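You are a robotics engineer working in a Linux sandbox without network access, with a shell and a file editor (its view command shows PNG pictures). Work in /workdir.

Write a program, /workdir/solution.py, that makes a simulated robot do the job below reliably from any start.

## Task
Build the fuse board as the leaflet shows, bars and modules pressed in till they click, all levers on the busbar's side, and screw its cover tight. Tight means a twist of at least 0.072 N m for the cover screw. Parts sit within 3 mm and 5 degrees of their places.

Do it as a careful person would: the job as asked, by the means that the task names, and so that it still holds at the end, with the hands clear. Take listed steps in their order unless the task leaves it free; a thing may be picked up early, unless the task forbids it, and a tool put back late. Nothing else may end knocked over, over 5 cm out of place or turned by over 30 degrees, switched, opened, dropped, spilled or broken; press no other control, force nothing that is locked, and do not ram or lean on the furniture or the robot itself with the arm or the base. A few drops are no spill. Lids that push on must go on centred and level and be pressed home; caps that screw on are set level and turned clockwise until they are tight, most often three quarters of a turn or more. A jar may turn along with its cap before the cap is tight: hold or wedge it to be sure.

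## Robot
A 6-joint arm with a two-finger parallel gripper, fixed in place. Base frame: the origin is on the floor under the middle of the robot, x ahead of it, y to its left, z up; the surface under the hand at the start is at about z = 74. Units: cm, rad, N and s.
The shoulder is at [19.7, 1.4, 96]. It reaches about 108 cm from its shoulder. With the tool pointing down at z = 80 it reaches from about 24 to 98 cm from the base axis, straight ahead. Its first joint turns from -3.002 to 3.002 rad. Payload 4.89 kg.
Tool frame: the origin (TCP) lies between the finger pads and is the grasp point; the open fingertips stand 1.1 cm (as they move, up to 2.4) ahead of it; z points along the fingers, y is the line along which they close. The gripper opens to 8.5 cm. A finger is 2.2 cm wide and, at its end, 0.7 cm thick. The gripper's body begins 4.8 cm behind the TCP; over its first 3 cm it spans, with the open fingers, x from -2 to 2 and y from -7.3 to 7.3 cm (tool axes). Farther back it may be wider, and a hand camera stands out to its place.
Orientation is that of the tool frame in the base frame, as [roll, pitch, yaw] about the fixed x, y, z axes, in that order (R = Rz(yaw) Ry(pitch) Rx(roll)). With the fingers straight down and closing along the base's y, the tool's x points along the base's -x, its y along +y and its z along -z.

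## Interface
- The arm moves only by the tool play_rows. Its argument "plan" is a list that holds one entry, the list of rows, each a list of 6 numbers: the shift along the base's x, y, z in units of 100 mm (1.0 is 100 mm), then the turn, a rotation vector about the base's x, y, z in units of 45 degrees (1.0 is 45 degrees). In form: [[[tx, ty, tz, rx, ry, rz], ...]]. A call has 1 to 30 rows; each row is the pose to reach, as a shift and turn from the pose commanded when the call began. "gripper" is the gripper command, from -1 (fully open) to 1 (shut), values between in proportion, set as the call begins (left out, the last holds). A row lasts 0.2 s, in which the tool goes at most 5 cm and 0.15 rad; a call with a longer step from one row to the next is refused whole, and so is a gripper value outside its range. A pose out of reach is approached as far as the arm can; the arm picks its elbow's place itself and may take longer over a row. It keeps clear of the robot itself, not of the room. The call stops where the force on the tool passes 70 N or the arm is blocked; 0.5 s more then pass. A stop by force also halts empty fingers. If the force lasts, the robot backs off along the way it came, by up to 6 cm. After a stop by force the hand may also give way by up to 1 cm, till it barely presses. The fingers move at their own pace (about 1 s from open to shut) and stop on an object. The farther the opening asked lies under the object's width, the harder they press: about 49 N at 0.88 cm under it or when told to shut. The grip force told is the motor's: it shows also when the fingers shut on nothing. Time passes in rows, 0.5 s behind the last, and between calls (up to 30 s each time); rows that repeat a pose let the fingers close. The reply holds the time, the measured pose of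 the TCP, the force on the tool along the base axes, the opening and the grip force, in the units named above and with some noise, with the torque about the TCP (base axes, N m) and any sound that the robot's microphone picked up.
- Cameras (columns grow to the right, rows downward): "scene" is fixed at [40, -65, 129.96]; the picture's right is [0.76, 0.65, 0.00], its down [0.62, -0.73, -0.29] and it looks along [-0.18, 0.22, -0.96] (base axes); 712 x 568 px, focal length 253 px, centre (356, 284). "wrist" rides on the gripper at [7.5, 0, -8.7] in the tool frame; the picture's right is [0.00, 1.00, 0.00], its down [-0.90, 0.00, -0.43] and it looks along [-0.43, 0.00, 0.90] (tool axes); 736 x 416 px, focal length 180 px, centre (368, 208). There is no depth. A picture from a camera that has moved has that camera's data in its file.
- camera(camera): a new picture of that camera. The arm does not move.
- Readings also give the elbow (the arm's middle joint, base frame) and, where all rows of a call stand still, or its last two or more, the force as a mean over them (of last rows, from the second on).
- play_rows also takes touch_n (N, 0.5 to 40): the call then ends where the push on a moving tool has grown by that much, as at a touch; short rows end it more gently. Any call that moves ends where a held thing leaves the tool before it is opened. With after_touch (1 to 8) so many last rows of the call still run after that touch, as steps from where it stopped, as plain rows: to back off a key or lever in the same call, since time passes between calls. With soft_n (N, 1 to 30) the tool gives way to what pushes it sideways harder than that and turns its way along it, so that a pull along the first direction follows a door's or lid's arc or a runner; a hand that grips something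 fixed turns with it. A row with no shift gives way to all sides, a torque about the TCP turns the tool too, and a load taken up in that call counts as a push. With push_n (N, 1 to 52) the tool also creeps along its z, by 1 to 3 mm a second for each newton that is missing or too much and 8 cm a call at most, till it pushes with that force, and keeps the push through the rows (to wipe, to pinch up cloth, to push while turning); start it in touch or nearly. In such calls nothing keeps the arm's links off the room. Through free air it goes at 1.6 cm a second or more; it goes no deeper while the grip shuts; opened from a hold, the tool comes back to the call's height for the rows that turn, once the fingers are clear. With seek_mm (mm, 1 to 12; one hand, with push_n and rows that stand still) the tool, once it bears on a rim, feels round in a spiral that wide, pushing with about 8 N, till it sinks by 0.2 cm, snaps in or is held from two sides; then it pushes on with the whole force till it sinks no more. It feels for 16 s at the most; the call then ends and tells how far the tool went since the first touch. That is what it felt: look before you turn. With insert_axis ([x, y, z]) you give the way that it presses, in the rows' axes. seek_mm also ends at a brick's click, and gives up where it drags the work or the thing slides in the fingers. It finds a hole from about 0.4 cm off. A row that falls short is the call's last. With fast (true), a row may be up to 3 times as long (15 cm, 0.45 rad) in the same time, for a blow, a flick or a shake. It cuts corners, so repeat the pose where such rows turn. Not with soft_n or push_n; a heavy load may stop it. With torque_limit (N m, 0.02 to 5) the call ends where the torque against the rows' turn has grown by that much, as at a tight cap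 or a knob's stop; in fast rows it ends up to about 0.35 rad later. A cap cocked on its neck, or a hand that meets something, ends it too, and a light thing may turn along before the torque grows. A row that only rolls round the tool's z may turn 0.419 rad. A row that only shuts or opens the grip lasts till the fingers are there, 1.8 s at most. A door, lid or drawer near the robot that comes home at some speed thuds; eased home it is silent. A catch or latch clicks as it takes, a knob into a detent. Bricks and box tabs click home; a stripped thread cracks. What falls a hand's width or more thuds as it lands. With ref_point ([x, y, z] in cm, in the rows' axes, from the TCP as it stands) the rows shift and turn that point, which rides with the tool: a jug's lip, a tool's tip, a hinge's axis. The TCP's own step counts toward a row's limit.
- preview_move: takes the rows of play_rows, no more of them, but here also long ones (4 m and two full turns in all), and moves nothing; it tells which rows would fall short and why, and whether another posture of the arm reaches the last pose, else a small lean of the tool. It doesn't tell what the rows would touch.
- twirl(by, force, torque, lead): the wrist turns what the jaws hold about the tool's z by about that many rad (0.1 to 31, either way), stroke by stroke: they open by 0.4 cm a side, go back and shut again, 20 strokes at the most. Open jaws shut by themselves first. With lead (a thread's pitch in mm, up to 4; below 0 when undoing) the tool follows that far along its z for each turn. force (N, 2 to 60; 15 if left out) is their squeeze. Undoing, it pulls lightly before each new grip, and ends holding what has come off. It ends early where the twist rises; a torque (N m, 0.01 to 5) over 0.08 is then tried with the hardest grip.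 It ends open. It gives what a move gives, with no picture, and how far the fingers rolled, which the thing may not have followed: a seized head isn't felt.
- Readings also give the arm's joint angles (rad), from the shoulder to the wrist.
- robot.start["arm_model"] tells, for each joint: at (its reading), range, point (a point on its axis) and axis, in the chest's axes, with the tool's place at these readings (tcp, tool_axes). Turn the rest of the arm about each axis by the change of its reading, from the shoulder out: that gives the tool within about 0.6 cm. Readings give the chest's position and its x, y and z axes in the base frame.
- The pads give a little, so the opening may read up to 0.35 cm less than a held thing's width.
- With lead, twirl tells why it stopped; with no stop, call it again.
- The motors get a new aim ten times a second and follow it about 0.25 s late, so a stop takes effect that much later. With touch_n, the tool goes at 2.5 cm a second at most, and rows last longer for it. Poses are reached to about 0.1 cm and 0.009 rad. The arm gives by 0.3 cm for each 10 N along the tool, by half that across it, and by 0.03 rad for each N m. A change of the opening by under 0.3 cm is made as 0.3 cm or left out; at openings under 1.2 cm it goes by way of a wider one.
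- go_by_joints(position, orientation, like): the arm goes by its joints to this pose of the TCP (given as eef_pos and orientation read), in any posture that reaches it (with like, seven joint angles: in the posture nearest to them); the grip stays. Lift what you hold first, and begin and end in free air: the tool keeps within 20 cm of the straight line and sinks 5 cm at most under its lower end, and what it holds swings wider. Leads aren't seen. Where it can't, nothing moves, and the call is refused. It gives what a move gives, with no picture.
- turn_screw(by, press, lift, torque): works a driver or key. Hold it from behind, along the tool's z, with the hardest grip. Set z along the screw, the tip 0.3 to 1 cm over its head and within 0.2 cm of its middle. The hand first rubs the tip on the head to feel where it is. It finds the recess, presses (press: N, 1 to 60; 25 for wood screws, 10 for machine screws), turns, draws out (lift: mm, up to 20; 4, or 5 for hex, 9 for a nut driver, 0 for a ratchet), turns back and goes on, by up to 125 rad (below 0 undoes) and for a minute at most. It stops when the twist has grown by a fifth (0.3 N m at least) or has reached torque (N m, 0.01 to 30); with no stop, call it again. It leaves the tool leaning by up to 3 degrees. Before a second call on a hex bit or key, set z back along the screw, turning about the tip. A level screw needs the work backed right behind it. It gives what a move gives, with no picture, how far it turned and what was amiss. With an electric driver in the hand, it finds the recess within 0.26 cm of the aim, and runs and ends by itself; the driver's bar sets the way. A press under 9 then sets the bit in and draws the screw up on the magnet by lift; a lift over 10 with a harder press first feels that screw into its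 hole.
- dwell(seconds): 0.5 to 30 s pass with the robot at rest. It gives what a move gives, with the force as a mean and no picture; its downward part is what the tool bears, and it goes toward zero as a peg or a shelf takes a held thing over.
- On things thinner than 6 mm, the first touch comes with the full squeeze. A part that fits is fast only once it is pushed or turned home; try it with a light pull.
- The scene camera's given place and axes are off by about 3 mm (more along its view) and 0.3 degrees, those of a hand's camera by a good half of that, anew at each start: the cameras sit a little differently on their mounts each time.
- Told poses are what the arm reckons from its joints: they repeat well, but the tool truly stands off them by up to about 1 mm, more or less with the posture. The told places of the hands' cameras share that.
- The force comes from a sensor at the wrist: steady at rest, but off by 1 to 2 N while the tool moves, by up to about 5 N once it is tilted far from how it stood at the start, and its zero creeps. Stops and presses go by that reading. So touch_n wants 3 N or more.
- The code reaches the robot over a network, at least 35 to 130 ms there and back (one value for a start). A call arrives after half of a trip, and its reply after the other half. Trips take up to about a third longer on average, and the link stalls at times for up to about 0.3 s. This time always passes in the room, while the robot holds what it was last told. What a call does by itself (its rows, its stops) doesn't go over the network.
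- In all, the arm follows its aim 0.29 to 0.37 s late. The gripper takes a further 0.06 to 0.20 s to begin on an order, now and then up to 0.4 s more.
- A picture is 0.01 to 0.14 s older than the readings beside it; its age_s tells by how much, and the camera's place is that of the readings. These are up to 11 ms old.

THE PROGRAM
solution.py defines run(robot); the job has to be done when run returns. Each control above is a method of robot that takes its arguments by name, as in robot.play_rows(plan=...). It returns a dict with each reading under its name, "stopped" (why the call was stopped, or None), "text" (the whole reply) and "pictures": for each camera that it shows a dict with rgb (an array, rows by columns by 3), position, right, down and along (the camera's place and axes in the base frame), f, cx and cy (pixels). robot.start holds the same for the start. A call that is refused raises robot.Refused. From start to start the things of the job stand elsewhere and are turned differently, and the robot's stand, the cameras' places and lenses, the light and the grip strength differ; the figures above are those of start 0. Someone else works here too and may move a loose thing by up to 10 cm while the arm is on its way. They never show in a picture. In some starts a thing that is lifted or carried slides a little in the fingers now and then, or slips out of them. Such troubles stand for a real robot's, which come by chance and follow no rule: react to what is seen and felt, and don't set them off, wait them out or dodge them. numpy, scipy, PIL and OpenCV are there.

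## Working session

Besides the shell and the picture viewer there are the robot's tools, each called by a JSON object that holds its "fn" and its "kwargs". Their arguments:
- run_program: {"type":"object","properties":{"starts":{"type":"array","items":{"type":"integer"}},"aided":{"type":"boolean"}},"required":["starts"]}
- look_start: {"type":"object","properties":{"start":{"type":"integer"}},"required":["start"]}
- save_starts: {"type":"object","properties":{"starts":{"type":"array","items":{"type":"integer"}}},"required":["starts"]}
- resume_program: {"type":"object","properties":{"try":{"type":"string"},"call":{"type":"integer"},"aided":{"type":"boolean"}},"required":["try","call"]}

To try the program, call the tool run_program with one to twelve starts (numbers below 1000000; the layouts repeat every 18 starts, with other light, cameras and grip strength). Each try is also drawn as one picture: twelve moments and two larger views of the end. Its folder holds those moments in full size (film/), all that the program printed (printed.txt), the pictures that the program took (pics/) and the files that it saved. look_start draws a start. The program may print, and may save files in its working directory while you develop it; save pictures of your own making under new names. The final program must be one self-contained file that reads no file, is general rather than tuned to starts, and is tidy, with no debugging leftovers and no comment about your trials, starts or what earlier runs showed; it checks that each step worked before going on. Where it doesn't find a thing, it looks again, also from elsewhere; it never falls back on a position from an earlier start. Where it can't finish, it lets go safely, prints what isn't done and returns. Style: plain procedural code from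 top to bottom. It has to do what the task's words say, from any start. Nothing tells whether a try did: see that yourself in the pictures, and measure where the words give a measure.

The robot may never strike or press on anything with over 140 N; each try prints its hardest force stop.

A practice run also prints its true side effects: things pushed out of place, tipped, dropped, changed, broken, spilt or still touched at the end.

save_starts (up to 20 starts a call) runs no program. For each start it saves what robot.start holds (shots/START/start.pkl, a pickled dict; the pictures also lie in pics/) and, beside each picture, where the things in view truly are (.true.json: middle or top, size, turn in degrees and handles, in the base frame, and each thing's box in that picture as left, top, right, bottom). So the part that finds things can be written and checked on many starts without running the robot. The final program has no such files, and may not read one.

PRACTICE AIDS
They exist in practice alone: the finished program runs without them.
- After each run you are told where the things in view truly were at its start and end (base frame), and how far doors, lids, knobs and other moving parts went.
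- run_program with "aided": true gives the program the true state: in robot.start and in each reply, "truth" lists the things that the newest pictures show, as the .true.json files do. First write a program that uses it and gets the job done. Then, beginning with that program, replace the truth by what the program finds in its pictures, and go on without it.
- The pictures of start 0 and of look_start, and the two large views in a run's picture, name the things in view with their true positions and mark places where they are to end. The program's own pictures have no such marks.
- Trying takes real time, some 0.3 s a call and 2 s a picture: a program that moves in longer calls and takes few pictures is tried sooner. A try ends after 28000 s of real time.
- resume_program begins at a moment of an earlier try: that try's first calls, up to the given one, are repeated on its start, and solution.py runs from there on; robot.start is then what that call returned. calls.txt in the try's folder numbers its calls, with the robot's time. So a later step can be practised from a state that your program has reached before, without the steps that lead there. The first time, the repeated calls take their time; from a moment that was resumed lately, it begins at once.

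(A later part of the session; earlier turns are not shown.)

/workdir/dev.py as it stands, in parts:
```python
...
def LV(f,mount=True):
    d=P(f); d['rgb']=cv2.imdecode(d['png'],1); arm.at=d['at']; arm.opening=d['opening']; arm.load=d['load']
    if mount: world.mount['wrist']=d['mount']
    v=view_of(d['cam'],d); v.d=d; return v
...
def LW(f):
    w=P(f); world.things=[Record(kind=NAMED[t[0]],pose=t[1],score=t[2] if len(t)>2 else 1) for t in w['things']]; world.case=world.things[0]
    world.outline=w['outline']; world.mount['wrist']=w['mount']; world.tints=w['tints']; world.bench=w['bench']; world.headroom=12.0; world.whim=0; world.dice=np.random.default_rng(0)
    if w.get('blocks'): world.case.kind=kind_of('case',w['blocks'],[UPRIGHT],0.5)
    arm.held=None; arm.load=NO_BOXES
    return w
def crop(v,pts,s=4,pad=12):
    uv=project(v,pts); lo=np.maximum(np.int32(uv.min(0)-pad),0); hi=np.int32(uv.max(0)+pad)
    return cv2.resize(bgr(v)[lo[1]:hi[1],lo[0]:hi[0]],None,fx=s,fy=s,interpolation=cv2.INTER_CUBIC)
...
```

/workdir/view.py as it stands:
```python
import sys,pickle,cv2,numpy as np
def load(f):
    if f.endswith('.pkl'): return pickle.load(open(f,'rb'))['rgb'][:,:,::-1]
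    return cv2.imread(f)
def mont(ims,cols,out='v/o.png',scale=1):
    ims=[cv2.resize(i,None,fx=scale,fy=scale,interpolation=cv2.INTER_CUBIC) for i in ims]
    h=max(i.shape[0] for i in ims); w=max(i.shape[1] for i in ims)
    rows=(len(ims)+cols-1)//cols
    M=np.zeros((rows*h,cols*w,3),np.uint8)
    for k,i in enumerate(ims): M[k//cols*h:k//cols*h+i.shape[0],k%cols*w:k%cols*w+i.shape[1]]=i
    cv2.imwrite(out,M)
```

```bash
cd /workdir && cat src/h_fit.py src/i_screw.py src/z_run.py
```

```text
# ---------------------------------------------------------------- fitting the parts

def step_of(kind, place, turns, rim, clicks=True, beside=0.0):
    """A part's place in the case, the turns about it that are as good, and how much higher the part rests when it misses its seat.
    Down to the height beside, it keeps a little off its neighbour."""
    return Record(kind=kind, site=shift(*place), turns=turns, rim=rim, clicks=clicks, beside=beside)


EITHER_WAY = (0, 180)
COVER_TOP, SCREW_X = 7.7, 11.7
STEPS = [step_of(BUSBAR, (-1.8, -6.6, 3.25), EITHER_WAY, 0.45),
         step_of(NEUTRAL_BAR, (5.6, 6.6, 3.25), EITHER_WAY, 0.45),
         step_of(EARTH_BAR, (-5.6, 6.6, 3.25), EITHER_WAY, 0.45),
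         *[step_of(ENTRY, (x, 9.865, 4.0), EITHER_WAY, 2.9, clicks=False) for x in (6, -6)],
         *[step_of(kind, (x, 0, 2.5), [0], 0.54, beside=1.2) for kind, x in (
             (MAIN_SWITCH, 8.12), (LEAKAGE_SWITCH, 4.53), (ORANGE_BREAKER, 1.85), (ORANGE_BREAKER, 0.05), (BLUE_BREAKER, -1.75),
             (BLUE_BREAKER, -3.55), (GREEN_BREAKER, -5.35), (GREEN_BREAKER, -7.15))],
         step_of(BLANK, (-9.0, 0, 2.5), EITHER_WAY, 0.54, beside=2.6),
         step_of(COVER, (0, 0, 6.6), [0], 0.6, clicks=False),
         *[step_of(SCREW, (x, 0, COVER_TOP + 1.0), range(0, 360, 15), 0.6, clicks=False) for x in (SCREW_X, -SCREW_X)]]
TAPS = sorted(((0.13 * (i + j % 2 / 2), 0.11 * j) for i in range(-4, 4) for j in range(-3, 4)), key=lambda o: np.hypot(*o))[:31]


def along_case(T, x, y=0.0):
    return shift(*world.case.pose[:3, :2] @ (x, y)) @ T


def tap(T, newtons):
    """Takes the held thing over the tool pose T and lowers it till it touches. Gives the height reached."""
    settle(raised(T, arm.aim[2, 3] - T[2, 3]))
    feel(raised(T, -0.6), newtons, 0.1)
    check_hold()
    return height_over(T)


def press(most, depth=0.8):
    """Grips hard and pushes down step by step, till it clicks or the force or the depth is reached, then eases off."""
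    set_opening(0, 4)
    start, force = arm.at, arm.force[2]
    while arm.force[2] - force < most and height_over(start) > -depth and not clicked():
        if not play([raised(arm.aim, -0.2)] * 3):
            break
    glide(raised(arm.aim, max(0, height_over(arm.aim) - 0.05)), 0.3)


def clicked():
    return "snap" in arm.heard


def click_in(step, T):
    """Feels for the rim beside the seat, then for a spot where the part sinks under the rim, and presses it there."""
    newtons, start, presses = 9 if step.beside else 4, arm.aim, 0
    for x in (0, -0.1, 0.1, -0.2, 0.2):
        rim = tap(along_case(T, x, 0.5), newtons)
        if rim < step.rim + 0.7:
            break
        glide(raised(arm.aim, start[2, 3] - arm.aim[2, 3]), 0.5)
    else:
        return False
    for dx, y in dict.fromkeys((dx * (not step.beside), y) for dx, y in TAPS):
        glide(raised(arm.aim, max(rim, step.rim) + 0.35 - height_over(T)), 0.5)
        height = tap(along_case(T, x + dx, y), newtons)
        if height < rim - 0.18:
            press(52)
            presses += 1
        if clicked() or presses == 3:
            break
        rim = max(rim, height) if height < step.rim + 0.3 else rim
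    return clicked()


def slide_in(step, T):
    """Feels for a spot where the part sinks into its place, and makes sure that it is all the way down."""
    for x, y in TAPS:
        if tap(along_case(T, x, y), 4) < step.rim and step.kind is not SCREW:
            press(15, height_over(T) + 0.6)
        if height_over(T) < (-0.15 if step.kind is SCREW else 0.35):
            return True
        glide(raised(arm.aim, max(0.3, step.rim - height_over(T))), 0.5)
    return False


def seat(step, T):
    """Lowers the held part towards the tool pose T and brings it home."""
    start = along_case(T, -0.25 * bool(step.beside))
    settle(raised(start, height_over(T)))
    if feel(raised(start, max(step.beside, step.rim + 1.0))):
        glide(raised(arm.aim, 0.4))
    if not (click_in if step.clicks else slide_in)(step, T):
        raise Trouble(f"the {step.kind.name} did not go into its place")


def head_height(step):
    """Feels with the shut fingers how far the screw at this step's hole stands up from the cover."""
    heights = []
    set_opening(0)
    for y in (5.5, 0):
        place = apply(world.case.pose, (step.site[0, 3], y, COVER_TOP))
        T = tool_down(place + fingertip(0) * UP, heading(arm.base - place))
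        travel(raised(T, 2))
        settle(raised(T, 2))
        feel(raised(T, -0.5), 3, 0.08)
        heights.append(height_over(T))
        glide(raised(T, 2), 0.5)
    glide(hover(arm.aim))
    return heights[1] - heights[0]


def screw_stands(step):
    return 0.15 < head_height(step) < 1.05


def sits_in(step, thing):
    """Whether a part lies in its seat already, as it may after a fall."""
    sites = [world.case.pose @ step.site @ spin(2, turn) for turn in step.turns]
    return any(distance(thing.pose, T) < 0.35 and degrees_between(thing.pose, T) < 5 for T in sites)


def carry_in(step, thing):
    """Fetches a part and brings it home in its seat."""
    case = world.case
    transfer = fetch(thing, [case.pose @ step.site @ spin(2, turn) for turn in step.turns], True)
    site = inverse(case.pose) @ transfer.place
    travel(hover(transfer.place @ inverse(arm.grip)))
    view = look()
    check_grip(view)
    if not refit(case, view):
        raise Trouble("the case is no longer where it was seen")
    seat(step, case.pose @ site @ inverse(arm.grip))
    let_go(transfer.release)


def press_in(thing, grasp):
    """Presses home a part that lies in its seat."""
    pinch(thing, grasp)
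    press(52)
    if not clicked():
        raise Trouble(f"the {thing.kind.name} did not click")
    let_go(grasp.opening)


def install(step):
    """Puts a part into its place in the case."""
    case, thing = world.case, thing_of(step.kind)
    if world.whim:
        locate(case)
    if step.clicks and sits_in(step, thing) and np.isfinite((grasp := best_pinch(thing, obstacles(thing))).cost):
        press_in(thing, grasp)
    else:
        carry_in(step, thing)
    forget(thing)
    arm.heard = ""
    blocks = [(colour, bounds + step.site[:3, 3]) for colour, bounds in step.kind.blocks]
    case.kind = kind_of("case", case.kind.blocks + blocks, [UPRIGHT], CASE.grain)


def set_screw(step):
    """Stands a screw in its hole. After a trouble, feels first whether one has dropped into it."""
    def screws_at_hole():
        return [t for t in world.things if t.kind is SCREW and np.linalg.norm(middle_of(t) - apply(world.case.pose, step.site[:3, 3])) < 2]

    if world.whim:
        locate(world.case)
    if not world.whim or any(abs(t.pose[2, 2]) < 0.5 for t in screws_at_hole()) or not screw_stands(step):
        screw = thing_of(SCREW)
        carry_in(step, screw)
        forget(screw)
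        if not screw_stands(step):
            raise Trouble("the screw does not stand in its hole")
    for screw in screws_at_hole():
        forget(screw)


# ---------------------------------------------------------------- driving the screws

TIGHT = 0.072


def driver_pivot():
    """The point between the pads that the held screwdriver's axis passes through, in the tool frame."""
    return np.array([0, 0, fingertip(arm.width) - 0.9])


def hold_driver(tip, length):
    """Notes that the held screwdriver points at a place in the tool frame, and how far its tip is from the pivot."""
    back = unit(driver_pivot() - tip)
    x = unit(np.cross(arm.grip[:3, 1], back))
    hold(arm.held, pose(np.column_stack([x, np.cross(back, x), back]), driver_pivot() - length * back))


def driver_length():
    return np.linalg.norm(arm.grip[:3, 3] - driver_pivot())


def driver_lean():
    return np.degrees(np.arctan2(-arm.grip[0, 2], -arm.grip[2, 2]))


def see_tip(view):
    """Corrects the screwdriver's grip from the end of its shaft, a thin dark line before the pale cover."""
    left, top = np.int32(project(view, apply(arm.at, arm.grip[:3, 3]))) - (20, 22)
    light = cv2.resize(view.rgb[top:top + 38, left:left + 41].mean(2), None, fx=4, fy=4, interpolation=cv2.INTER_CUBIC)
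    dark = 1 - light / cv2.morphologyEx(light, cv2.MORPH_CLOSE, np.ones((1, 33)))
    middle = 48 + gaussian_filter1d(dark[-32:].sum(0), 4)[48:-48].argmax()
    dark *= (abs(np.arange(dark.shape[1]) - middle) < 14) & (dark > 0.08)
    labels = cv2.connectedComponents(np.uint8(dark > 0))[1]
    shaft = dark * (labels == np.bincount(labels.ravel(), dark.ravel()).argmax())
    rows = np.flatnonzero(shaft.any(1))
    if len(rows) < 16 or rows[0] == 0:
        raise Trouble("the screwdriver's tip was not seen")
    end = np.argmax(shaft.max(1) > 0.5 * shaft[rows[0]:rows[0] + 14].max())
    column = np.average(np.arange(shaft.shape[1]), weights=shaft[end:end + 14].sum(0))
    eye = inverse(arm.at) @ eye_of(view)
    way, off = unit(rays(view, left + (column - 1.5) / 4, top + (end - 1.5) / 4) @ arm.at[:3, :3]), eye[:3, 3] - driver_pivot()
    far = np.sqrt((way @ off) ** 2 - off @ off + driver_length() ** 2) - way @ off
    hold_driver(eye[:3, 3] + far * way, driver_length())


def over_cover(x, y, height):
    """The tool pose that holds the screwdriver upright so high over a spot of the cover, with the camera on the robot's side."""
    tip = apply(world.case.pose, (x, y, COVER_TOP + height))
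    turn = tool_down(tip, heading(arm.base - tip))[:3, :3]
    turn = Rotation.align_vectors(UP, turn @ arm.grip[:3, 2])[0].as_matrix() @ turn
    return pose(turn, tip - turn @ arm.grip[:3, 3])


def stand_on_cover():
    """Sets the screwdriver upright on the plain half of the cover, and so finds where its tip is."""
    check_hold()
    settle(over_cover(0, 6.8, 3))
    view = look()
    see_tip(view)
    if not refit(world.case, view):
        raise Trouble("the case is no longer where it was seen")
    T = over_cover(0, 6.8, 0)
    settle(raised(T, 2.5))
    if not feel(raised(T, -2), 4, 0.15):
        raise Trouble("the screwdriver did not meet the cover")
    hold_driver(arm.grip[:3, 3], driver_length() + height_over(T))


def swivel(lean):
    """Lets the screwdriver turn between the loosened fingers, its tip on the cover, till it leans so many degrees off the tool's axis."""
    if distance(arm.aim, over_cover(0, 6.8, 3)) > 14:
        travel(over_cover(0, 6.8, 3))
    for _ in range(4):
        stand_on_cover()
        turn, pivot = driver_lean() - lean, pose(place=driver_pivot())
        if abs(turn) < 1.2:
            break
        set_opening(arm.opening - 0.28, 3)
        glide(raised(arm.aim, -0.55), 0.3)
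        start, upright = arm.aim, arm.at @ arm.grip
        play([start @ pivot @ spin(1, a) @ inverse(pivot) for a in np.linspace(0, turn, 3 + int(abs(turn) / 2))])
        set_opening(0, 3)
        hold_driver(apply(inverse(arm.at), upright[:3, 3]), driver_length())
        glide(raised(arm.aim, 2), 0.5)
    glide(raised(arm.aim, 2), 0.5)


def drive(x):
    """Turns one screw till it is tight, with its head down on the cover. Where the tip finds no hold, takes aim anew."""
    for miss in TAPS[:5]:
        swivel(0)
        T, beside = along_case(over_cover(x, 0, 0), *miss), over_cover(x, 5, 2.5)
        glide(beside)
        glide(raised(T, 2.5), 1.0)
        height = 0.45
        for _ in range(12):
            settle(raised(T, height + 0.95))
            note(arm.robot.turn_screw(by=60, press=10, lift=4, torque=3 * TIGHT))
            arm.aim, height, length = arm.at, height_over(T), driver_length()
            stuck, idle = "twist" in str(arm.reply["stopped"]), arm.reply["turned"] < 0.5
            check_hold()
            glide(raised(arm.aim, 0.95), 0.5)
            if stuck or idle or height < -0.35:
                break
        glide(raised(T, 2.5), 1.0)
        glide(beside, 1.0)
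        stand_on_cover()
        heights = height, height - (driver_length() - length)
        glide(raised(arm.aim, 2.5), 0.5)
        if max(heights) < -0.3:
            raise Trouble("the screwdriver found no screw in the hole")
        if stuck and min(heights) < 0.35:
            return
    raise Trouble("a screw did not get tight")


def tighten(loose):
    """Takes the screwdriver up, turns it in line with the tool, and drives home the screws that the list names."""
    locate(world.case)
    if astray(thing_of(DRIVER)):
        rescue(thing_of(DRIVER))
    for step in loose if world.whim else []:
        set_screw(step)
    if loose:
        fetch(thing_of(DRIVER), [world.case.pose @ shift(0, 6.8, COVER_TOP + 3) @ spin(2, turn) for turn in range(0, 360, 15)], True)
        while loose:
            drive(loose[0].site[0, 3])
            del loose[0]
        set_back()
        locate(world.case)
    loose += [step for step in STEPS[-2:] if not 0.15 < head_height(step) < 0.48]
    if loose:
        raise Trouble("a screw's head is not down on the cover")


def put_back():
    """Brings the screwdriver to where it lay at first."""
    driver = thing_of(DRIVER)
    locate(driver)
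    for _ in range(3):
        if np.linalg.norm(middle_of(driver) - apply(world.home, DRIVER.middle)) < 2.5 and degrees_between(driver.pose, world.home) < 15:
            return
        transfer = fetch(driver, [world.home], False)
        put(transfer.place, transfer.release)
        locate(driver)
    raise Trouble("the screwdriver does not stay in its place")


def begin(robot):
    arm.robot, arm.heard = robot, ""
    hold(None, None)
    list_grasps()
    arm.base = np.array(robot.start["chest position"]) + 6 * np.array(robot.start["chest axes"][0])
    note(robot.start)
    arm.aim = arm.at
    world.bench, world.headroom, world.things, world.gone, world.album, world.home = 74.0, 20.0, [], [], [], None
    world.whim, world.dice = 0.0, np.random.default_rng(0)
    world.mount = {"wrist": np.eye(4), "scene": np.eye(4)}
    world.tints = {"wrist": [], "scene": []}
    world.views = [view_of(camera, picture) for camera, picture in robot.start["pictures"].items()]
    swing = np.degrees(-1.5 - joints_for(arm.at)[0])
    if swing > 0:
        play([swung(arm.aim, arm.base, a) for a in np.linspace(0, swing, int(swing / 3) + 2)[1:]])


def persist(job, *details):
    """Does a job, trying again in a slightly different way after each trouble. Returns whether it got done."""
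    for attempt in range(8):
        world.whim = 0.3 * attempt
        try:
            if attempt:
                recover()
            if attempt < 7:
                job(*details)
                return True
        except Trouble as trouble:
            print(f"Trouble: {trouble}.")
    return False


def run(robot):
    begin(robot)
    jobs = [("finding the parts", survey)]
    for step in STEPS:
        name = f"fitting the {step.kind.name}"
        jobs += [(name, picture_case), (name, set_screw if step.kind is SCREW else install, step)]
    name = "tightening the screws"
    jobs += [(name, picture_case), (name, tighten, STEPS[-2:]), ("putting the screwdriver back", put_back)]
    while jobs and persist(*jobs[0][1:]):
        del jobs[0]
    if jobs:
        print("Not done: " + ", ".join(dict.fromkeys(name for name, *_ in jobs)) + ".")
    else:
        print("The fuse board is built, its cover is screwed tight, and the screwdriver is back in its place.")
```

```bash
cd /workdir && cat lg; cat exp/trace.py | head -120; ./lg 046_start125 1126 1520 170 | head -120
```

```text
#!/bin/bash
# lg RUN FROM TO [width]
sed 's/  */ /g' runs/$1*/log.txt | awk -v a=${2:-0} -v b=${3:-99999} '$1>=a && $1<=b' | grep -v "^ *[0-9]* find \| neighbours \|put done" | awk '/ tap /{n++; if(n>6) next} !/ tap /{n=0} {print}' | cut -c1-${4:-160}


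import pickle, time, traceback, sys
LOG = Record(share=0, shares=[], n=0, truth=None, calls=0, file=open('log.txt','w'), t0=time.time(), depth=0)
def log(*a): print(f"{LOG.calls:4d} {'  '*LOG.depth}", *a, file=LOG.file, flush=True)
def fmt(T): return f"{T[:3,3].round(2)} yaw {heading(T[:3,0]):.1f} up {T[2,:3].round(2)}"
def state(name):
    pickle.dump(dict(things=[(t.kind.name,t.pose,getattr(t,'score',1)) for t in world.things],outline=getattr(world,'outline',None),mount=world.mount['wrist'],tints=world.tints,bench=world.bench,
        base=arm.base,more=dict(home=world.home),calls=LOG.calls,blocks=world.case.kind.blocks if hasattr(world,'case') else None),open(name,'wb'))
def look(camera="wrist"):
    r = arm.robot.camera(camera=camera); p = r["pictures"][camera]; LOG.n += 1; LOG.calls += 1; LOG.truth = r.get('truth')
    d = {k: v for k, v in p.items() if k != 'rgb'}
    d.update(png=cv2.imencode('.png', p['rgb'])[1], cam=camera, at=arm.at, opening=arm.opening, load=arm.load, mount=world.mount['wrist'], truth=r.get('truth'),
             tints=world.tints, things=[(t.kind.name, t.pose) for t in world.things], held=arm.held and (arm.held.kind.name, arm.grip))
    pickle.dump(d, open(f'view_{LOG.n:03d}.pkl', 'wb'))
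    world.view = view_of(camera, p); world.view.n = LOG.n
    return world.view
def err(kind,T):
    if not LOG.truth: return ''
    c=apply(T,kind.middle if kind.name!='case' else CASE.middle); m=[q for q in LOG.truth if kind.name in q['name'] and (kind.name!='cover' or 'screw' not in q['name'])]
    if not m: return ''
    q=min(m,key=lambda q:np.linalg.norm(c-q['centre'])); return f"err {(c-q['centre']).round(2)} tyaw {q.get('yaw')} tilt {q.get('tilt')}"
_note=note
def note(reply):
    LOG.calls+=1; _note(reply)
    extra=[l for l in reply['text'].split('\n') if l.startswith('heard')]
    if getattr(LOG,'verbose',0) or extra or (reply.get('stopped') and 'as was asked' not in reply['stopped']) or 'out of reach' in reply['text']: log('   .',arm.at[:3,3].round(2),'F',arm.force,'w',arm.opening,reply.get('stopped'),extra)
def traced(name,show):
    f=globals()[name]
    def g(*a,**k):
        LOG.depth+=1
        try: r=f(*a,**k)
        except Trouble as e: LOG.depth-=1; log(name,'TROUBLE',e); raise
        LOG.depth-=1; s=show(r,*a,**k)
        if s: log(name,s)
        return r
    globals()[name]=g
_find=find
def find(kind,*a):
    r=_find(kind,*a); log('find',kind.name,[(round(float(s),2),T[:2,3].round(1).tolist()) for s,T in r]); return r
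_fit=fit
def fit(*a,**k):
    r=_fit(*a,**k); LOG.share=round(float(r[1]),2); LOG.shares=getattr(LOG,'shares',[])[-30:]+[LOG.share]; return r
traced('confirm',lambda r,t,T,*a: f"{t.kind.name} {r} view {LOG.n} {fmt(t.pose)} {err(t.kind,t.pose)}")
_refit=refit
def refit(t,v,*a):
    T=t.pose; r=_refit(t,v,*a); log('refit',t.kind.name,r,LOG.share,'view',LOG.n,'moved',(t.pose-T)[:2,3].round(2),round(degrees_between(t.pose,T),1),err(t.kind,t.pose)); return r
_check_grip=check_grip
def check_grip(v):
    g=arm.grip; _check_grip(v); log('grip',LOG.shares[-2:],'view',LOG.n,'changed',(apply(arm.grip,arm.held.kind.middle)-apply(g,arm.held.kind.middle)).round(2),round(degrees_between(arm.grip,g),1),err(arm.held.kind,arm.at@arm.grip))
_mark_gone=mark_gone
def mark_gone(v,p):
    LOG.shares=[]; _mark_gone(v,p); log('neighbours',LOG.shares[:14],[t.kind.name for t in world.gone] or '')
def tfmt(r): return r and f"last {r.last} w {r.grasp.width} back {(-r.grasp.pose[:3,2]).round(2)} open {r.opening:.1f}/{r.release:.1f} to {fmt(r.place)} q {joints_for(r.place@r.grasp.pose).round(1)}"
traced('plan',lambda r,t,*a,**k: f"{t.kind.name} {tfmt(r)}")
traced('pick',lambda r,t,g,o: f"{t.kind.name} w {arm.opening} grip {arm.reply['grip_force']}")
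traced('put',lambda r,*a,**k: "done")
_feel=feel
def feel(T,*a):
    r=_feel(T,*a)
    if r and sys._getframe(1).f_code.co_name!='tap': log('  touch',round(height_over(T),2),'over aim; z',round(arm.at[2,3]-world.bench,2),'F',arm.force)
    return r
traced('seat',lambda r,s,T: f"{s.kind.name} h {height_over(T):.2f} off {(world.case.pose[:3,:2].T@(arm.at-T)[:3,3]).round(2)}")
traced('press',lambda r,*a: f"{clicked()} z {arm.at[2,3]-world.bench:.2f}")
traced('tap',lambda r,T,*a: f"{r:.2f} at {apply(inverse(world.case.pose),apply(arm.at@arm.grip,(0,0,0))).round(2)} F {arm.force}")
traced('recover',lambda r: "done")
def after(r,*a):
    state(f'state_{LOG.calls-1:04d}.pkl'); return f"DONE {a[0].kind.name if a and hasattr(a[0],'kind') else ''} t {arm.reply['t']:.0f} real {time.time()-LOG.t0:.0f} cpu {time.process_time():.0f} mem {__import__('resource').getrusage(0).ru_maxrss//1000}"
traced('install',after); traced('set_screw',after); traced('survey',after)

def gfmt(): b=arm.grip[:3,2]; return f"tip {arm.grip[:3,3].round(2)} lean {np.degrees(np.arctan2(-b[0],-b[2])):.1f} len {driver_length():.2f} w {arm.opening} view {LOG.n}"
traced('see_tip',lambda r,*a: gfmt()); traced('stand_on_cover',lambda r: gfmt()); traced('swivel',lambda r,*a: gfmt())
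traced('drive',lambda r,*a: 'done'); traced('tighten',lambda r,*a: after(r)); traced('put_back',lambda r,*a: after(r)); traced('head_height',lambda r,*a: f"{r:.2f}")
_note2=note
def note(reply):
    tq=getattr(arm,'reply',reply)['torque'][2]; _note2(reply)
    if 'turned' in reply and arm.held: log(f"screw turned {reply['turned']} twist {reply['torque'][2]-tq:.2f} tip",apply(inverse(world.case.pose)@arm.at,arm.grip[:3,3]).round(2),reply['stopped'],f"real {time.time()-LOG.t0:.0f}")
_persist=persist
def persist(job,*d):
    n=[0]
    def job2(*d):
        n[0]+=1
        if time.time()-LOG.t0>8000 or getattr(LOG,'lost',0)>=2: raise SystemError('gave up (debug)')
        try: return job(*d)
        except Trouble as e: LOG.lost=getattr(LOG,'lost',0)+('was not found' in str(e)); raise
    return _persist(job2,*d)

def cfmt(t): return f"{apply(inverse(world.case.pose),middle_of(t)).round(1)} tilt {np.degrees(np.arccos(np.clip(t.pose[2,2],-1,1))):.0f}"
_clues_in=clues_in
def clues_in(v,o,b=None):
    c=_clues_in(v,o,b); c.ids=(getattr(v,'n',None),b and b.n,b and b.case); return c
_any_pose=any_pose
def any_pose(kind,guess,clues,low,high,others):
    T,s=_any_pose(kind,guess,clues,low,high,others); LOG.any=getattr(LOG,'any',0)+1
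    pickle.dump(dict(kind=kind.name,guess=guess,ids=[c.ids for c in clues],low=low,high=high,others=others,T=T,score=s,case=world.case.pose),open(f'any_{LOG.any}.pkl','wb')); state(f'astate_{LOG.any}.pkl')
    log('any',LOG.any,kind.name,'case' if clues[0].ids[1] else 'bench',len(clues),f'score {s:.2f}',cfmt(Record(kind=kind,pose=T)),err(kind,T)); return T,s
_refit_case=refit_case
def refit_case(views):
    T=world.case.pose; r=_refit_case(views); log('album',len(views),r,LOG.shares[-2:],'view',LOG.n,'moved',(world.case.pose-T)[:2,3].round(2),round(degrees_between(world.case.pose,T),1),err(world.case.kind,world.case.pose)); return r
traced('find_again',lambda r,t: f"{t.kind.name} {r} astray {astray(t)} {cfmt(t)}")
traced('pinch',lambda r,t,g: f"{t.kind.name} cost {g.cost:.1f} open {g.opening:.1f} lean {np.degrees(np.arccos(-g.tool[2,2])):.0f} h {height_over(g.tool):.2f} w {arm.opening}")
traced('nudge',lambda r,t,d: f"{t.kind.name} cost {d.cost:.1f} by {(world.case.pose[:3,:2].T@d.way[:3,3]).round(1)}")
traced('rescue',lambda r,t: f"{t.kind.name} done astray {astray(t)}"); traced('press_in',lambda r,*a:'done'); traced('seek_everywhere',lambda r,t: f"{t.kind.name} {r}")
1126 head_height 0.87
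1126 set_screw DONE screw t 2361 real 2106 cpu 99 mem 342
1135 album 4 True [0.61, 0.61] view 189 moved [-0.02 -0.03] 0.0 err [-0.08 -0.23 -0. ] tyaw -129.0 tilt 0
1137 confirm screw False view 190 [ 65.42 -29.35 74.42] yaw -36.0 up [-0.99 0. 0.17] 
1143 confirm screw False view 193 [ 65.42 -29.35 74.42] yaw -36.0 up [-0.99 0. 0.17] 
1145 confirm screw False view 194 [ 65.42 -29.35 74.42] yaw -36.0 up [-0.99 0. 0.17] 
1147 confirm screw False view 195 [ 65.42 -29.35 74.42] yaw -36.0 up [-0.99 0. 0.17] 
1149 confirm screw False view 196 [ 65.42 -29.35 74.42] yaw -36.0 up [-0.99 0. 0.17] 
1157 any 1 screw bench 4 score 0.46 [-22.6 2.8 0.1] tilt 81 
1159 confirm screw False view 201 [ 63.6 -32.54 74.2 ] yaw 2.3 up [-0.99 -0. 0.15] 
1159 find_again screw True astray True [-22.6 2.8 0.1] tilt 81
1165 touch 0.86 over aim; z 2.38 F [-0.1 0.2 0.5]
1168 pinch TROUBLE the fingers missed the screw
1168 rescue TROUBLE the fingers missed the screw
1168 set_screw TROUBLE the fingers missed the screw
1169 recover done
1171 refit case True 0.76 view 202 moved [-0.06 0.01] 0.1 err [-0.14 -0.22 -0. ] tyaw -129.0 tilt 0
1175 touch 0.43 over aim; z 10.06 F [0. 0.5 0.7]
1179 touch 0.43 over aim; z 10.06 F [0.3 0.7 0.5]
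1181 head_height 0.00
1187 confirm screw False view 205 [ 63.6 -32.54 74.2 ] yaw 2.3 up [-0.99 -0. 0.15] 
1189 confirm screw False view 206 [ 63.6 -32.54 74.2 ] yaw 2.3 up [-0.99 -0. 0.15] 
1191 confirm screw False view 207 [ 63.6 -32.54 74.2 ] yaw 2.3 up [-0.99 -0. 0.15] 
1193 confirm screw False view 208 [ 63.6 -32.54 74.2 ] yaw 2.3 up [-0.99 -0. 0.15] 
1201 any 2 screw bench 4 score 0.44 [-22.7 3. 0.1] tilt 82 
1203 confirm screw False view 213 [ 63.72 -32.68 74.21] yaw -2.4 up [-0.99 -0. 0.14] 
1203 find_again screw True astray True [-22.7 3. 0.1] tilt 82
1210 touch 0.85 over aim; z 2.38 F [0.3 0.7 0.7]
1213 pinch TROUBLE the fingers missed the screw
1213 rescue TROUBLE the fingers missed the screw
1213 set_screw TROUBLE the fingers missed the screw
1214 recover done
1216 refit case True 0.66 view 214 moved [ 0.08 -0.03] 0.1 err [-0.06 -0.24 -0. ] tyaw -129.0 tilt 0
1220 touch 0.45 over aim; z 10.08 F [-0.2 0.4 0.8]
1224 touch 0.44 over aim; z 10.07 F [0.3 0.7 0.3]
1226 head_height -0.01
1232 confirm screw False view 217 [ 63.72 -32.68 74.21] yaw -2.4 up [-0.99 -0. 0.14] 
1234 confirm screw False view 218 [ 63.72 -32.68 74.21] yaw -2.4 up [-0.99 -0. 0.14] 
1236 confirm screw False view 219 [ 63.72 -32.68 74.21] yaw -2.4 up [-0.99 -0. 0.14] 
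1238 confirm screw False view 220 [ 63.72 -32.68 74.21] yaw -2.4 up [-0.99 -0. 0.14] 
1246 any 3 screw bench 4 score 0.45 [-22.7 2.8 0.2] tilt 84 
1248 confirm screw False view 225 [ 63.69 -32.6 74.26] yaw -0.4 up [-0.99 -0. 0.11] 
1248 find_again screw True astray True [-22.7 2.8 0.2] tilt 84
1256 touch 0.77 over aim; z 2.38 F [-0.6 0.9 0.3]
1259 pinch TROUBLE the fingers missed the screw
1259 rescue TROUBLE the fingers missed the screw
1259 set_screw TROUBLE the fingers missed the screw
1260 recover done
1263 refit case True 0.71 view 226 moved [-0.01 0.01] 0.1 err [-0.07 -0.23 -0. ] tyaw -129.0 tilt 0
1267 touch 0.43 over aim; z 10.06 F [-0.1 0.8 0.5]
1271 touch 0.44 over aim; z 10.07 F [0.1 0.3 0.3]
1273 head_height 0.01
1279 confirm screw False view 229 [ 63.69 -32.6 74.26] yaw -0.4 up [-0.99 -0. 0.11] 
1281 confirm screw False view 230 [ 63.69 -32.6 74.26] yaw -0.4 up [-0.99 -0. 0.11] 
1283 confirm screw False view 231 [ 63.69 -32.6 74.26] yaw -0.4 up [-0.99 -0. 0.11] 
1285 confirm screw False view 232 [ 63.69 -32.6 74.26] yaw -0.4 up [-0.99 -0. 0.11] 
1293 any 4 screw bench 4 score 0.43 [-22.6 2.8 0.1] tilt 80 
1295 confirm screw False view 237 [ 63.62 -32.61 74.22] yaw 1.6 up [-0.99 -0. 0.17] 
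1295 find_again screw True astray True [-22.6 2.8 0.1] tilt 80
1302 touch 0.85 over aim; z 2.38 F [ 0.1 0.4 -0.3]
1305 pinch TROUBLE the fingers missed the screw
1305 rescue TROUBLE the fingers missed the screw
1305 set_screw TROUBLE the fingers missed the screw
1306 recover done
1308 refit case True 0.74 view 238 moved [-0.03 0.01] 0.0 err [-0.1 -0.23 -0. ] tyaw -129.0 tilt 0
1312 touch 0.44 over aim; z 10.07 F [-0.4 -0.1 0.4]
1316 touch 0.44 over aim; z 10.07 F [0.1 0.6 0.2]
1318 head_height 0.00
1324 confirm screw False view 241 [ 63.62 -32.61 74.22] yaw 1.6 up [-0.99 -0. 0.17] 
1326 confirm screw False view 242 [ 63.62 -32.61 74.22] yaw 1.6 up [-0.99 -0. 0.17] 
1328 confirm screw False view 243 [ 63.62 -32.61 74.22] yaw 1.6 up [-0.99 -0. 0.17] 
1330 confirm screw False view 244 [ 63.62 -32.61 74.22] yaw 1.6 up [-0.99 -0. 0.17] 
1338 any 5 screw bench 4 score 0.41 [-22.6 2.9 0.1] tilt 81 
1340 confirm screw False view 249 [ 63.63 -32.64 74.21] yaw 0.3 up [-0.99 -0. 0.16] 
1340 find_again screw True astray True [-22.6 2.9 0.1] tilt 81
1348 touch 0.87 over aim; z 2.39 F [-0.1 0.3 0.8]
1351 pinch TROUBLE the fingers missed the screw
1351 rescue TROUBLE the fingers missed the screw
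1351 set_screw TROUBLE the fingers missed the screw
1352 recover done
1354 refit case True 0.67 view 250 moved [ 0.03 -0.01] 0.0 err [-0.08 -0.23 -0. ] tyaw -129.0 tilt 0
1358 touch 0.43 over aim; z 10.06 F [-0.1 0.4 0.1]
1362 touch 0.46 over aim; z 10.09 F [0.2 0. 0.2]
1364 head_height 0.03
1370 confirm screw False view 253 [ 63.63 -32.64 74.21] yaw 0.3 up [-0.99 -0. 0.16] 
1372 confirm screw False view 254 [ 63.63 -32.64 74.21] yaw 0.3 up [-0.99 -0. 0.16] 
1374 confirm screw False view 255 [ 63.63 -32.64 74.21] yaw 0.3 up [-0.99 -0. 0.16] 
1376 confirm screw False view 256 [ 63.63 -32.64 74.21] yaw 0.3 up [-0.99 -0. 0.16] 
1384 any 6 screw bench 4 score 0.46 [-22.7 2.9 0.1] tilt 86 
1386 confirm screw False view 261 [ 63.71 -32.61 74.17] yaw -0.4 up [-1. -0. 0.06] 
1386 find_again screw True astray True [-22.7 2.9 0.1] tilt 86
1390 touch 0.62 over aim; z 2.38 F [ 0.3 -0.3 0.6]
1393 nudge screw cost 6.2 by [-2.8 2.8]
1393 rescue screw done astray True
1399 confirm screw False view 264 [ 67.69 -32.18 74.32] yaw -0.4 up [-1. -0. 0.06] 
1401 confirm screw False view 265 [ 67.69 -32.18 74.32] yaw -0.4 up [-1. -0. 0.06] 
1403 confirm screw False view 266 [ 67.69 -32.18 74.32] yaw -0.4 up [-1. -0. 0.06] 
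1405 confirm screw False view 267 [ 67.69 -32.18 74.32] yaw -0.4 up [-1. -0. 0.06] 
1413 any 7 screw bench 4 score 0.49 [-22.7 2.8 0.1] tilt 82 
1415 confirm screw False view 272 [ 63.65 -32.59 74.22] yaw -0.2 up [-0.99 -0. 0.13] 
1415 find_again screw True astray True [-22.7 2.8 0.1] tilt 82
1419 touch 0.61 over aim; z 2.38 F [-0.4 0.3 0.3]
1422 nudge screw cost 6.2 by [ 2.8 -2.8]
1422 rescue screw done astray True
1431 album 4 True [0.62, 0.62] view 276 moved [-0. -0.] 0.1 err [-0.08 -0.23 -0. ] tyaw -129.0 tilt 0
1431 any 8 screw case 4 score 0.00 [ 0.7 23.6 0.5] tilt 52 
1437 confirm screw False view 279 [ 59.67 -33.01 74.37] yaw -0.2 up [-0.99 -0. 0.13] 
1439 confirm screw False view 280 [ 59.67 -33.01 74.37] yaw -0.2 up [-0.99 -0. 0.13] 
1441 confirm screw False view 281 [ 59.67 -33.01 74.37] yaw -0.2 up [-0.99 -0. 0.13] 
1443 confirm screw False view 282 [ 59.67 -33.01 74.37] yaw -0.2 up [-0.99 -0. 0.13] 
1451 any 9 screw bench 4 score 0.47 [-23.3 3.3 0.1] tilt 76 
1453 confirm screw False view 287 [ 63.21 -32.51 74.22] yaw -170.3 up [-0.97 0. 0.24] 
1453 find_again screw True astray True [-23.3 3.3 0.1] tilt 76
1457 touch 0.66 over aim; z 2.38 F [-0.1 0.4 0.1]
1460 nudge screw cost 6.9 by [ 2.8 -2.8]
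1460 rescue screw done astray True
1466 confirm screw False view 290 [ 59.23 -32.92 74.37] yaw -170.3 up [-0.97 0. 0.24] 
1468 confirm screw False view 291 [ 59.23 -32.92 74.37] yaw -170.3 up [-0.97 0. 0.24] 
1470 confirm screw False view 292 [ 59.23 -32.92 74.37] yaw -170.3 up [-0.97 0. 0.24] 
1472 confirm screw False view 293 [ 59.23 -32.92 74.37] yaw -170.3 up [-0.97 0. 0.24] 
```

```bash
cd /workdir && cat dev.py | head -70; ls runs/ | tail -12; grep -n "screw" runs/046_start125*/log.txt | head -20 | cut -c1-200; cat runs/046_start125*/printed.txt | head -20
```

```text
import glob,pickle,sys,time
import numpy as np
src=''.join(open(f).read() for f in sorted(glob.glob('/workdir/src/*.py')))
exec(compile(src,'solution','exec'),globals())
from view import mont
arm.aim=np.eye(4); arm.base=np.array([6,0,96.]); world.bench=74.0; arm.load=NO_BOXES; arm.held=None
RUNS={int(d.split('start')[1])%18:d for d in sorted(glob.glob('/workdir/runs/02[12]_start*')) if len(glob.glob(d+'/snap_c*'))}
KIND={'fuse board case':CASE,'fuse board cover':COVER,'busbar':BUSBAR,'cable entry':ENTRY,'blanking module':BLANK,'earth bar':EARTH_BAR,'neutral bar':NEUTRAL_BAR,'main switch':MAIN_SWITCH,'earth leakage switch':LEAKAGE_SWITCH,'orange lever breaker':ORANGE_BREAKER,'blue lever breaker':BLUE_BREAKER,'green lever breaker':GREEN_BREAKER}
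def P(f): return pickle.load(open(f,'rb'))
def V(f,cam='wrist'):
    d=P(f) if isinstance(f,str) else f
    arm.at=pose(Rotation.from_euler('xyz',d['orientation']).as_matrix(),d['eef_pos']); arm.opening=d.get('opening',d.get('gripper_width',8.5))
    return view_of(cam,d['pictures'][cam] if 'pictures' in d else d)
def reset():
    world.mount={'wrist':np.eye(4),'scene':np.eye(4)}; world.tints={'wrist':[],'scene':[]}; world.bench=74.0; world.gone=[]
reset()
PAL=np.array([(60,110,150),(0,140,255),(0,0,255),(0,255,255),(0,255,0),(255,80,0),(255,255,255),(120,0,120),(0,0,0),(0,150,150),(0,0,0),(0,0,0)],np.float32)
def show(v):
    S=np.stack(v.shades,-1).astype(np.float32)/255
    return np.uint8(np.clip(S@PAL,0,255)*(0.4+0.6*(v.weight>0))[...,None])
def bgr(v): return np.uint8(np.clip(v.rgb,0,255))[:,:,::-1].copy()
def overlay(v,kind,T,others=NO_BOXES,s=4,pad=10):
    pts=apply(T,kind.points); uv=project(v,pts); seen=in_sight(v,pts,np.vstack([moved(T,kind.boxes),others]))
    im=cv2.resize(bgr(v),None,fx=s,fy=s,interpolation=cv2.INTER_CUBIC)
    for u in uv[seen]: cv2.circle(im,(int(((u[0]+.5)*s-.5)*16),int(((u[1]+.5)*s-.5)*16)),14,(255,0,255),-1,cv2.LINE_AA,4)
    lo=np.maximum((uv.min(0)-pad)*s,0).astype(int); hi=((uv.max(0)+pad)*s).astype(int)
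    return im[lo[1]:hi[1],lo[0]:hi[0]]
def LV(f,mount=True):
    d=P(f); d['rgb']=cv2.imdecode(d['png'],1); arm.at=d['at']; arm.opening=d['opening']; arm.load=d['load']
    if mount: world.mount['wrist']=d['mount']
    v=view_of(d['cam'],d); v.d=d; return v
def LS(dr):
    s=P(dr+'/start.pkl'); arm.base=np.array(s['chest position'])+6*np.array(s['chest axes'][0]); arm.load=NO_BOXES
    return s,[V(s,c) for c in s['pictures']]
NAMED={k.name:k for k,_ in STOCK}
def LW(f):
    w=P(f); world.things=[Record(kind=NAMED[t[0]],pose=t[1],score=t[2] if len(t)>2 else 1) for t in w['things']]; world.case=world.things[0]
    world.outline=w['outline']; world.mount['wrist']=w['mount']; world.tints=w['tints']; world.bench=w['bench']; world.headroom=12.0; world.whim=0; world.dice=np.random.default_rng(0)
    if w.get('blocks'): world.case.kind=kind_of('case',w['blocks'],[UPRIGHT],0.5)
    arm.held=None; arm.load=NO_BOXES
    return w
def crop(v,pts,s=4,pad=12):
    uv=project(v,pts); lo=np.maximum(np.int32(uv.min(0)-pad),0); hi=np.int32(uv.max(0)+pad)
    return cv2.resize(bgr(v)[lo[1]:hi[1],lo[0]:hi[0]],None,fx=s,fy=s,interpolation=cv2.INTER_CUBIC)
def cropsh(v,c,pts,s=4,pad=12):
    uv=project(v,pts); lo=np.maximum(np.int32(uv.min(0)-pad),0); hi=np.int32(uv.max(0)+pad)
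    return cv2.resize(np.dstack([v.shades[c]]*3)[lo[1]:hi[1],lo[0]:hi[0]],None,fx=s,fy=s,interpolation=cv2.INTER_NEAREST)
def truth(v,name,near=None):
    m=[q for q in v.d['truth'] if name in q['name']]
    return m[0] if near is None else min(m,key=lambda q:np.linalg.norm(q['centre']-near))
FULL=kind_of('case',CASE.blocks+[(c,b+s.site[:3,3]) for s in STEPS if s.kind is not SCREW for c,b in s.kind.blocks],[UPRIGHT],.5)
def layouts():
    for dr in sorted(glob.glob('/workdir/runs/02[45]_*')):
        reset(); w=LW(dr+'/world.pkl'); s=P(dr+'/start.pkl'); arm.base=np.array(s['chest position'])+6*np.array(s['chest axes'][0])
        yield dr
def sub(f,a,b):
    s=open(f).read(); assert s.count(a)==1,(f,a,s.count(a)); open(f,'w').write(s.replace(a,b))
import re as _re, json
def start_view(dr,cam):
    d=json.load(open(f'{dr}/pics/000_{cam}.json')); d['rgb']=cv2.imread(f'{dr}/pics/000_{cam}.png')[:,:,::-1].copy()
    s=P(f"/workdir/shots/{int(dr.split('start')[1])%18}/start.pkl"); arm.load=NO_BOXES
    arm.at=pose(Rotation.from_euler('xyz',s['orientation']).as_matrix(),s['eef_pos']); arm.opening=8.5
    return view_of(cam,d)
def true_parts(dr):
    n=int(dr.split('start')[1])%18; txt=open('/workdir/starts.txt').read().split('=== start ')[n+1]
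    return [(m[0],np.array(eval(m[1])),float(m[2]),float(m[3])) for m in _re.findall(r'\n   ([a-z ]+) (\[.*?\]) \[.*?\] (\S+) (\S+)',txt)]
def surveys(pat=('runs/02[45]_*','runs/033_*','runs/04[1-9]_*','runs/0[5-9][0-9]_*')):
    """loads each run's survey views into world.views; yields dir and the saved world"""
    for dr in sorted(sum((glob.glob('/workdir/'+p) for p in pat),[])):
        st=sorted(glob.glob(dr+'/state_00*'))
045_start118
045_start119
046_start120
046_start121
046_start122
046_start123
046_start124
046_start125
046_start127
046_start129
046_start131
046_start133
7:  38    find screwdriver [(0.38, [59.9, -22.5])]
18:  38    find screw stand [(0.66, [63.6, -6.5])]
19:  38    find screw [(0.51, [41.6, -24.5]), (0.51, [40.2, -29.6])]
20:  40    confirm screw True view 18 [ 41.5  -24.6   74.42] yaw -76.0 up [-0.99  0.    0.17] 
21:  42    confirm screw True view 19 [ 40.1  -29.43  74.42] yaw 84.0 up [-0.99  0.    0.17] 
355: 992    confirm screw True view 165 [ 41.46 -24.56  74.42] yaw -76.0 up [-0.99  0.    0.17] 
357: 992    plan screw last False w 0.8 back [-0.99 -0.    0.17] open 2.4/2.4 to [ 69.42 -30.57  74.42] yaw 45.0 up [-0.99  0.    0.17] q [-0.6  0.8  1.5  2.3  1.6 -1.4]
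358: 995      refit screw True 0.69 view 166 moved [0. 0.] 0.0 
360:1004    pick screw w 0.9 grip 48.4
364:1016    confirm screw False view 168 [ 69.39 -30.55  74.42] yaw 45.0 up [-0.99  0.    0.17] 
366:1020      find screw [(0.53, [65.6, -16.7]), (0.49, [63.5, -18.7]), (0.48, [63.9, -18.2]), (0.45, [65.6, -29.3])]
367:1022      confirm screw True view 171 [ 66.64 -15.8   74.42] yaw 44.0 up [-0.99  0.    0.17] 
368:1022    find_again screw True astray False [-37.3  -5.1   0.3] tilt 80
370:1022    plan screw None
371:1022    plan screw None
373:1032      pinch screw cost 8.1 open 2.6 lean 0 h -0.06 w 0.61
377:1045    rescue screw done astray False
378:1047    confirm screw False view 173 [ 69.53 -31.25  74.42] yaw -30.0 up [-0.99  0.    0.17] 
379:1051      neighbours [0.08] ['screwdriver']
380:1051      find screw [(0.34, [63.2, -28.0]), (0.26, [59.7, -18.2]), (0.24, [66.1, -29.5]), (0.23, [64.4, -28.9])]
Trouble: the cover slipped out of the fingers.
Trouble: there is no way to take the screw.
Trouble: the fingers missed the screw.
Trouble: the fingers missed the screw.
Trouble: the fingers missed the screw.
Trouble: the fingers missed the screw.
Trouble: the fingers missed the screw.
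Trouble: the fingers missed the screw.
Trouble: there is no way to take the screw.
Not done: fitting the screw, tightening the screws, putting the screwdriver back.
```

```bash
cd /workdir && ./lg 046_start125 985 1126 190 | head -70; cat > t76.py <<'E'
from dev import *
dr=glob.glob('runs/046_start125*')[0]
ims=[]
for n,p in ((168,(69.4,-30.6,74.4)),(171,(66.6,-15.8,74.4)),(173,(69.5,-31.2,74.4)),(190,(65.4,-29.4,74.4))):
    LW(dr+'/astate_1.pkl')
    v=LV(f'{dr}/view_{n:03d}.pkl'); p=np.array(p)
    im=crop(v,p+np.array([[-9,-9,0],[9,9,0],[9,-9,0],[-9,9,0]]),2,2); ims.append(im)
mont(ims,2)
E
python t76.py; cat view.py
```

```text
 990 album 4 True [0.69, 0.69] view 164 moved [-0.01 -0.05] 0.2 err [-0.05 -0.18 -0. ] tyaw -129.0 tilt 0
 992 confirm screw True view 165 [ 41.46 -24.56 74.42] yaw -76.0 up [-0.99 0. 0.17] 
 992 plan screw last False w 0.8 back [-0.99 -0. 0.17] open 2.4/2.4 to [ 69.42 -30.57 74.42] yaw 45.0 up [-0.99 0. 0.17] q [-0.6 0.8 1.5 2.3 1.6 -1.4]
 995 refit screw True 0.69 view 166 moved [0. 0.] 0.0 
1001 touch 0.28 over aim; z 2.38 F [0. 0.8 1.3]
1004 pick screw w 0.9 grip 48.4
1006 grip [] view 167 changed [0. 0. 0.] 0.0 
1009 touch 0.57 over aim; z 2.47 F [0.4 0.5 0.4]
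1016 confirm screw False view 168 [ 69.39 -30.55 74.42] yaw 45.0 up [-0.99 0. 0.17] 
1022 confirm screw True view 171 [ 66.64 -15.8 74.42] yaw 44.0 up [-0.99 0. 0.17] 
1022 find_again screw True astray False [-37.3 -5.1 0.3] tilt 80
1022 plan screw None
1022 plan screw None
1029 touch 0.64 over aim; z 2.38 F [0.2 0.3 0. ]
1032 pinch screw cost 8.1 open 2.6 lean 0 h -0.06 w 0.61
1037 grip [0.36] view 172 changed [0. 0. 0.] 0.0 
1040 touch 1.38 over aim; z 3.26 F [0.1 0.4 0.2]
1045 rescue screw done astray False
1047 confirm screw False view 173 [ 69.53 -31.25 74.42] yaw -30.0 up [-0.99 0. 0.17] 
1053 confirm screw False view 176 [ 69.53 -31.25 74.42] yaw -30.0 up [-0.99 0. 0.17] 
1055 confirm screw False view 177 [ 69.53 -31.25 74.42] yaw -30.0 up [-0.99 0. 0.17] 
1057 confirm screw True view 178 [ 65.42 -29.35 74.42] yaw -36.0 up [-0.99 0. 0.17] 
1057 find_again screw True astray False [-26.6 2. 0.3] tilt 80
1063 confirm screwdriver True view 181 [ 60.98 -26.48 74.54] yaw -30.8 up [-1. 0. 0.05] 
1063 find_again screwdriver True astray False [-27.5 7.5 1.1] tilt 87
1063 plan screw None
1063 plan screw None
1063 nudge TROUBLE there is no way to take the screw
1063 rescue TROUBLE there is no way to take the screw
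1063 set_screw TROUBLE there is no way to take the screw
1064 recover done
1066 refit case True 0.78 view 182 moved [-0.02 0.01] 0.0 err [-0.08 -0.16 -0. ] tyaw -129.0 tilt 0
1070 touch 0.44 over aim; z 10.07 F [-0.5 0.7 0.3]
1074 touch 0.43 over aim; z 10.06 F [0.2 0.8 0.8]
1076 head_height -0.01
1078 confirm screw True view 183 [ 40.1 -29.44 74.42] yaw 80.0 up [-0.99 0. 0.17] 
1078 plan screw last True w 0.8 back [-0.33 -0. 0.94] open 2.4/1.4 to [ 39.24 -57.44 82.7 ] yaw -9.2 up [0. 0. 1.] q [-1.4 0.5 1.8 2.4 1.3 -1.2]
1081 refit screw True 0.78 view 184 moved [0. 0.] 0.0 
1087 touch 0.35 over aim; z 2.14 F [ 0.1 -0.4 1.8]
1090 pick screw w 0.9 grip 49.5
1093 grip [] view 185 changed [0. 0. 0.] 0.0 
1093 refit case True 0.66 view 185 moved [ 0.02 -0.04] 0.2 err [-0.06 -0.2 -0. ] tyaw -129.0 tilt 0
1097 tap -0.02 at [11.7 -0.02 8.68] F [-0.3 -1.5 0. ]
1100 tap -0.05 at [11.68 -0.1 8.65] F [-0.3 -1.2 -0.5]
1103 tap -0.04 at [11.66 0.12 8.66] F [-0.6 -1.8 -0.6]
1106 tap -0.01 at [11.76 -0.14 8.69] F [-0.5 -1.1 0. ]
1109 tap -0.03 at [11.77 0.06 8.67] F [-0.7 -1.3 -0.9]
1112 tap -0.31 at [11.61 -0.03 8.39] F [-0.2 -1.4 -0.2]
1112 seat screw h -0.31 off [-0.1 -0.03]
1120 touch 0.44 over aim; z 10.07 F [0.3 0.2 0.3]
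1124 touch 1.31 over aim; z 10.94 F [0.3 0.3 0.6]
1126 head_height 0.87
1126 set_screw DONE screw t 2361 real 2106 cpu 99 mem 342
import sys,pickle,cv2,numpy as np
def load(f):
    if f.endswith('.pkl'): return pickle.load(open(f,'rb'))['rgb'][:,:,::-1]
    return cv2.imread(f)
def mont(ims,cols,out='v/o.png',scale=1):
    ims=[cv2.resize(i,None,fx=scale,fy=scale,interpolation=cv2.INTER_CUBIC) for i in ims]
    h=max(i.shape[0] for i in ims); w=max(i.shape[1] for i in ims)
    rows=(len(ims)+cols-1)//cols
    M=np.zeros((rows*h,cols*w,3),np.uint8)
    for k,i in enumerate(ims): M[k//cols*h:k//cols*h+i.shape[0],k%cols*w:k%cols*w+i.shape[1]]=i
    cv2.imwrite(out,M)
```

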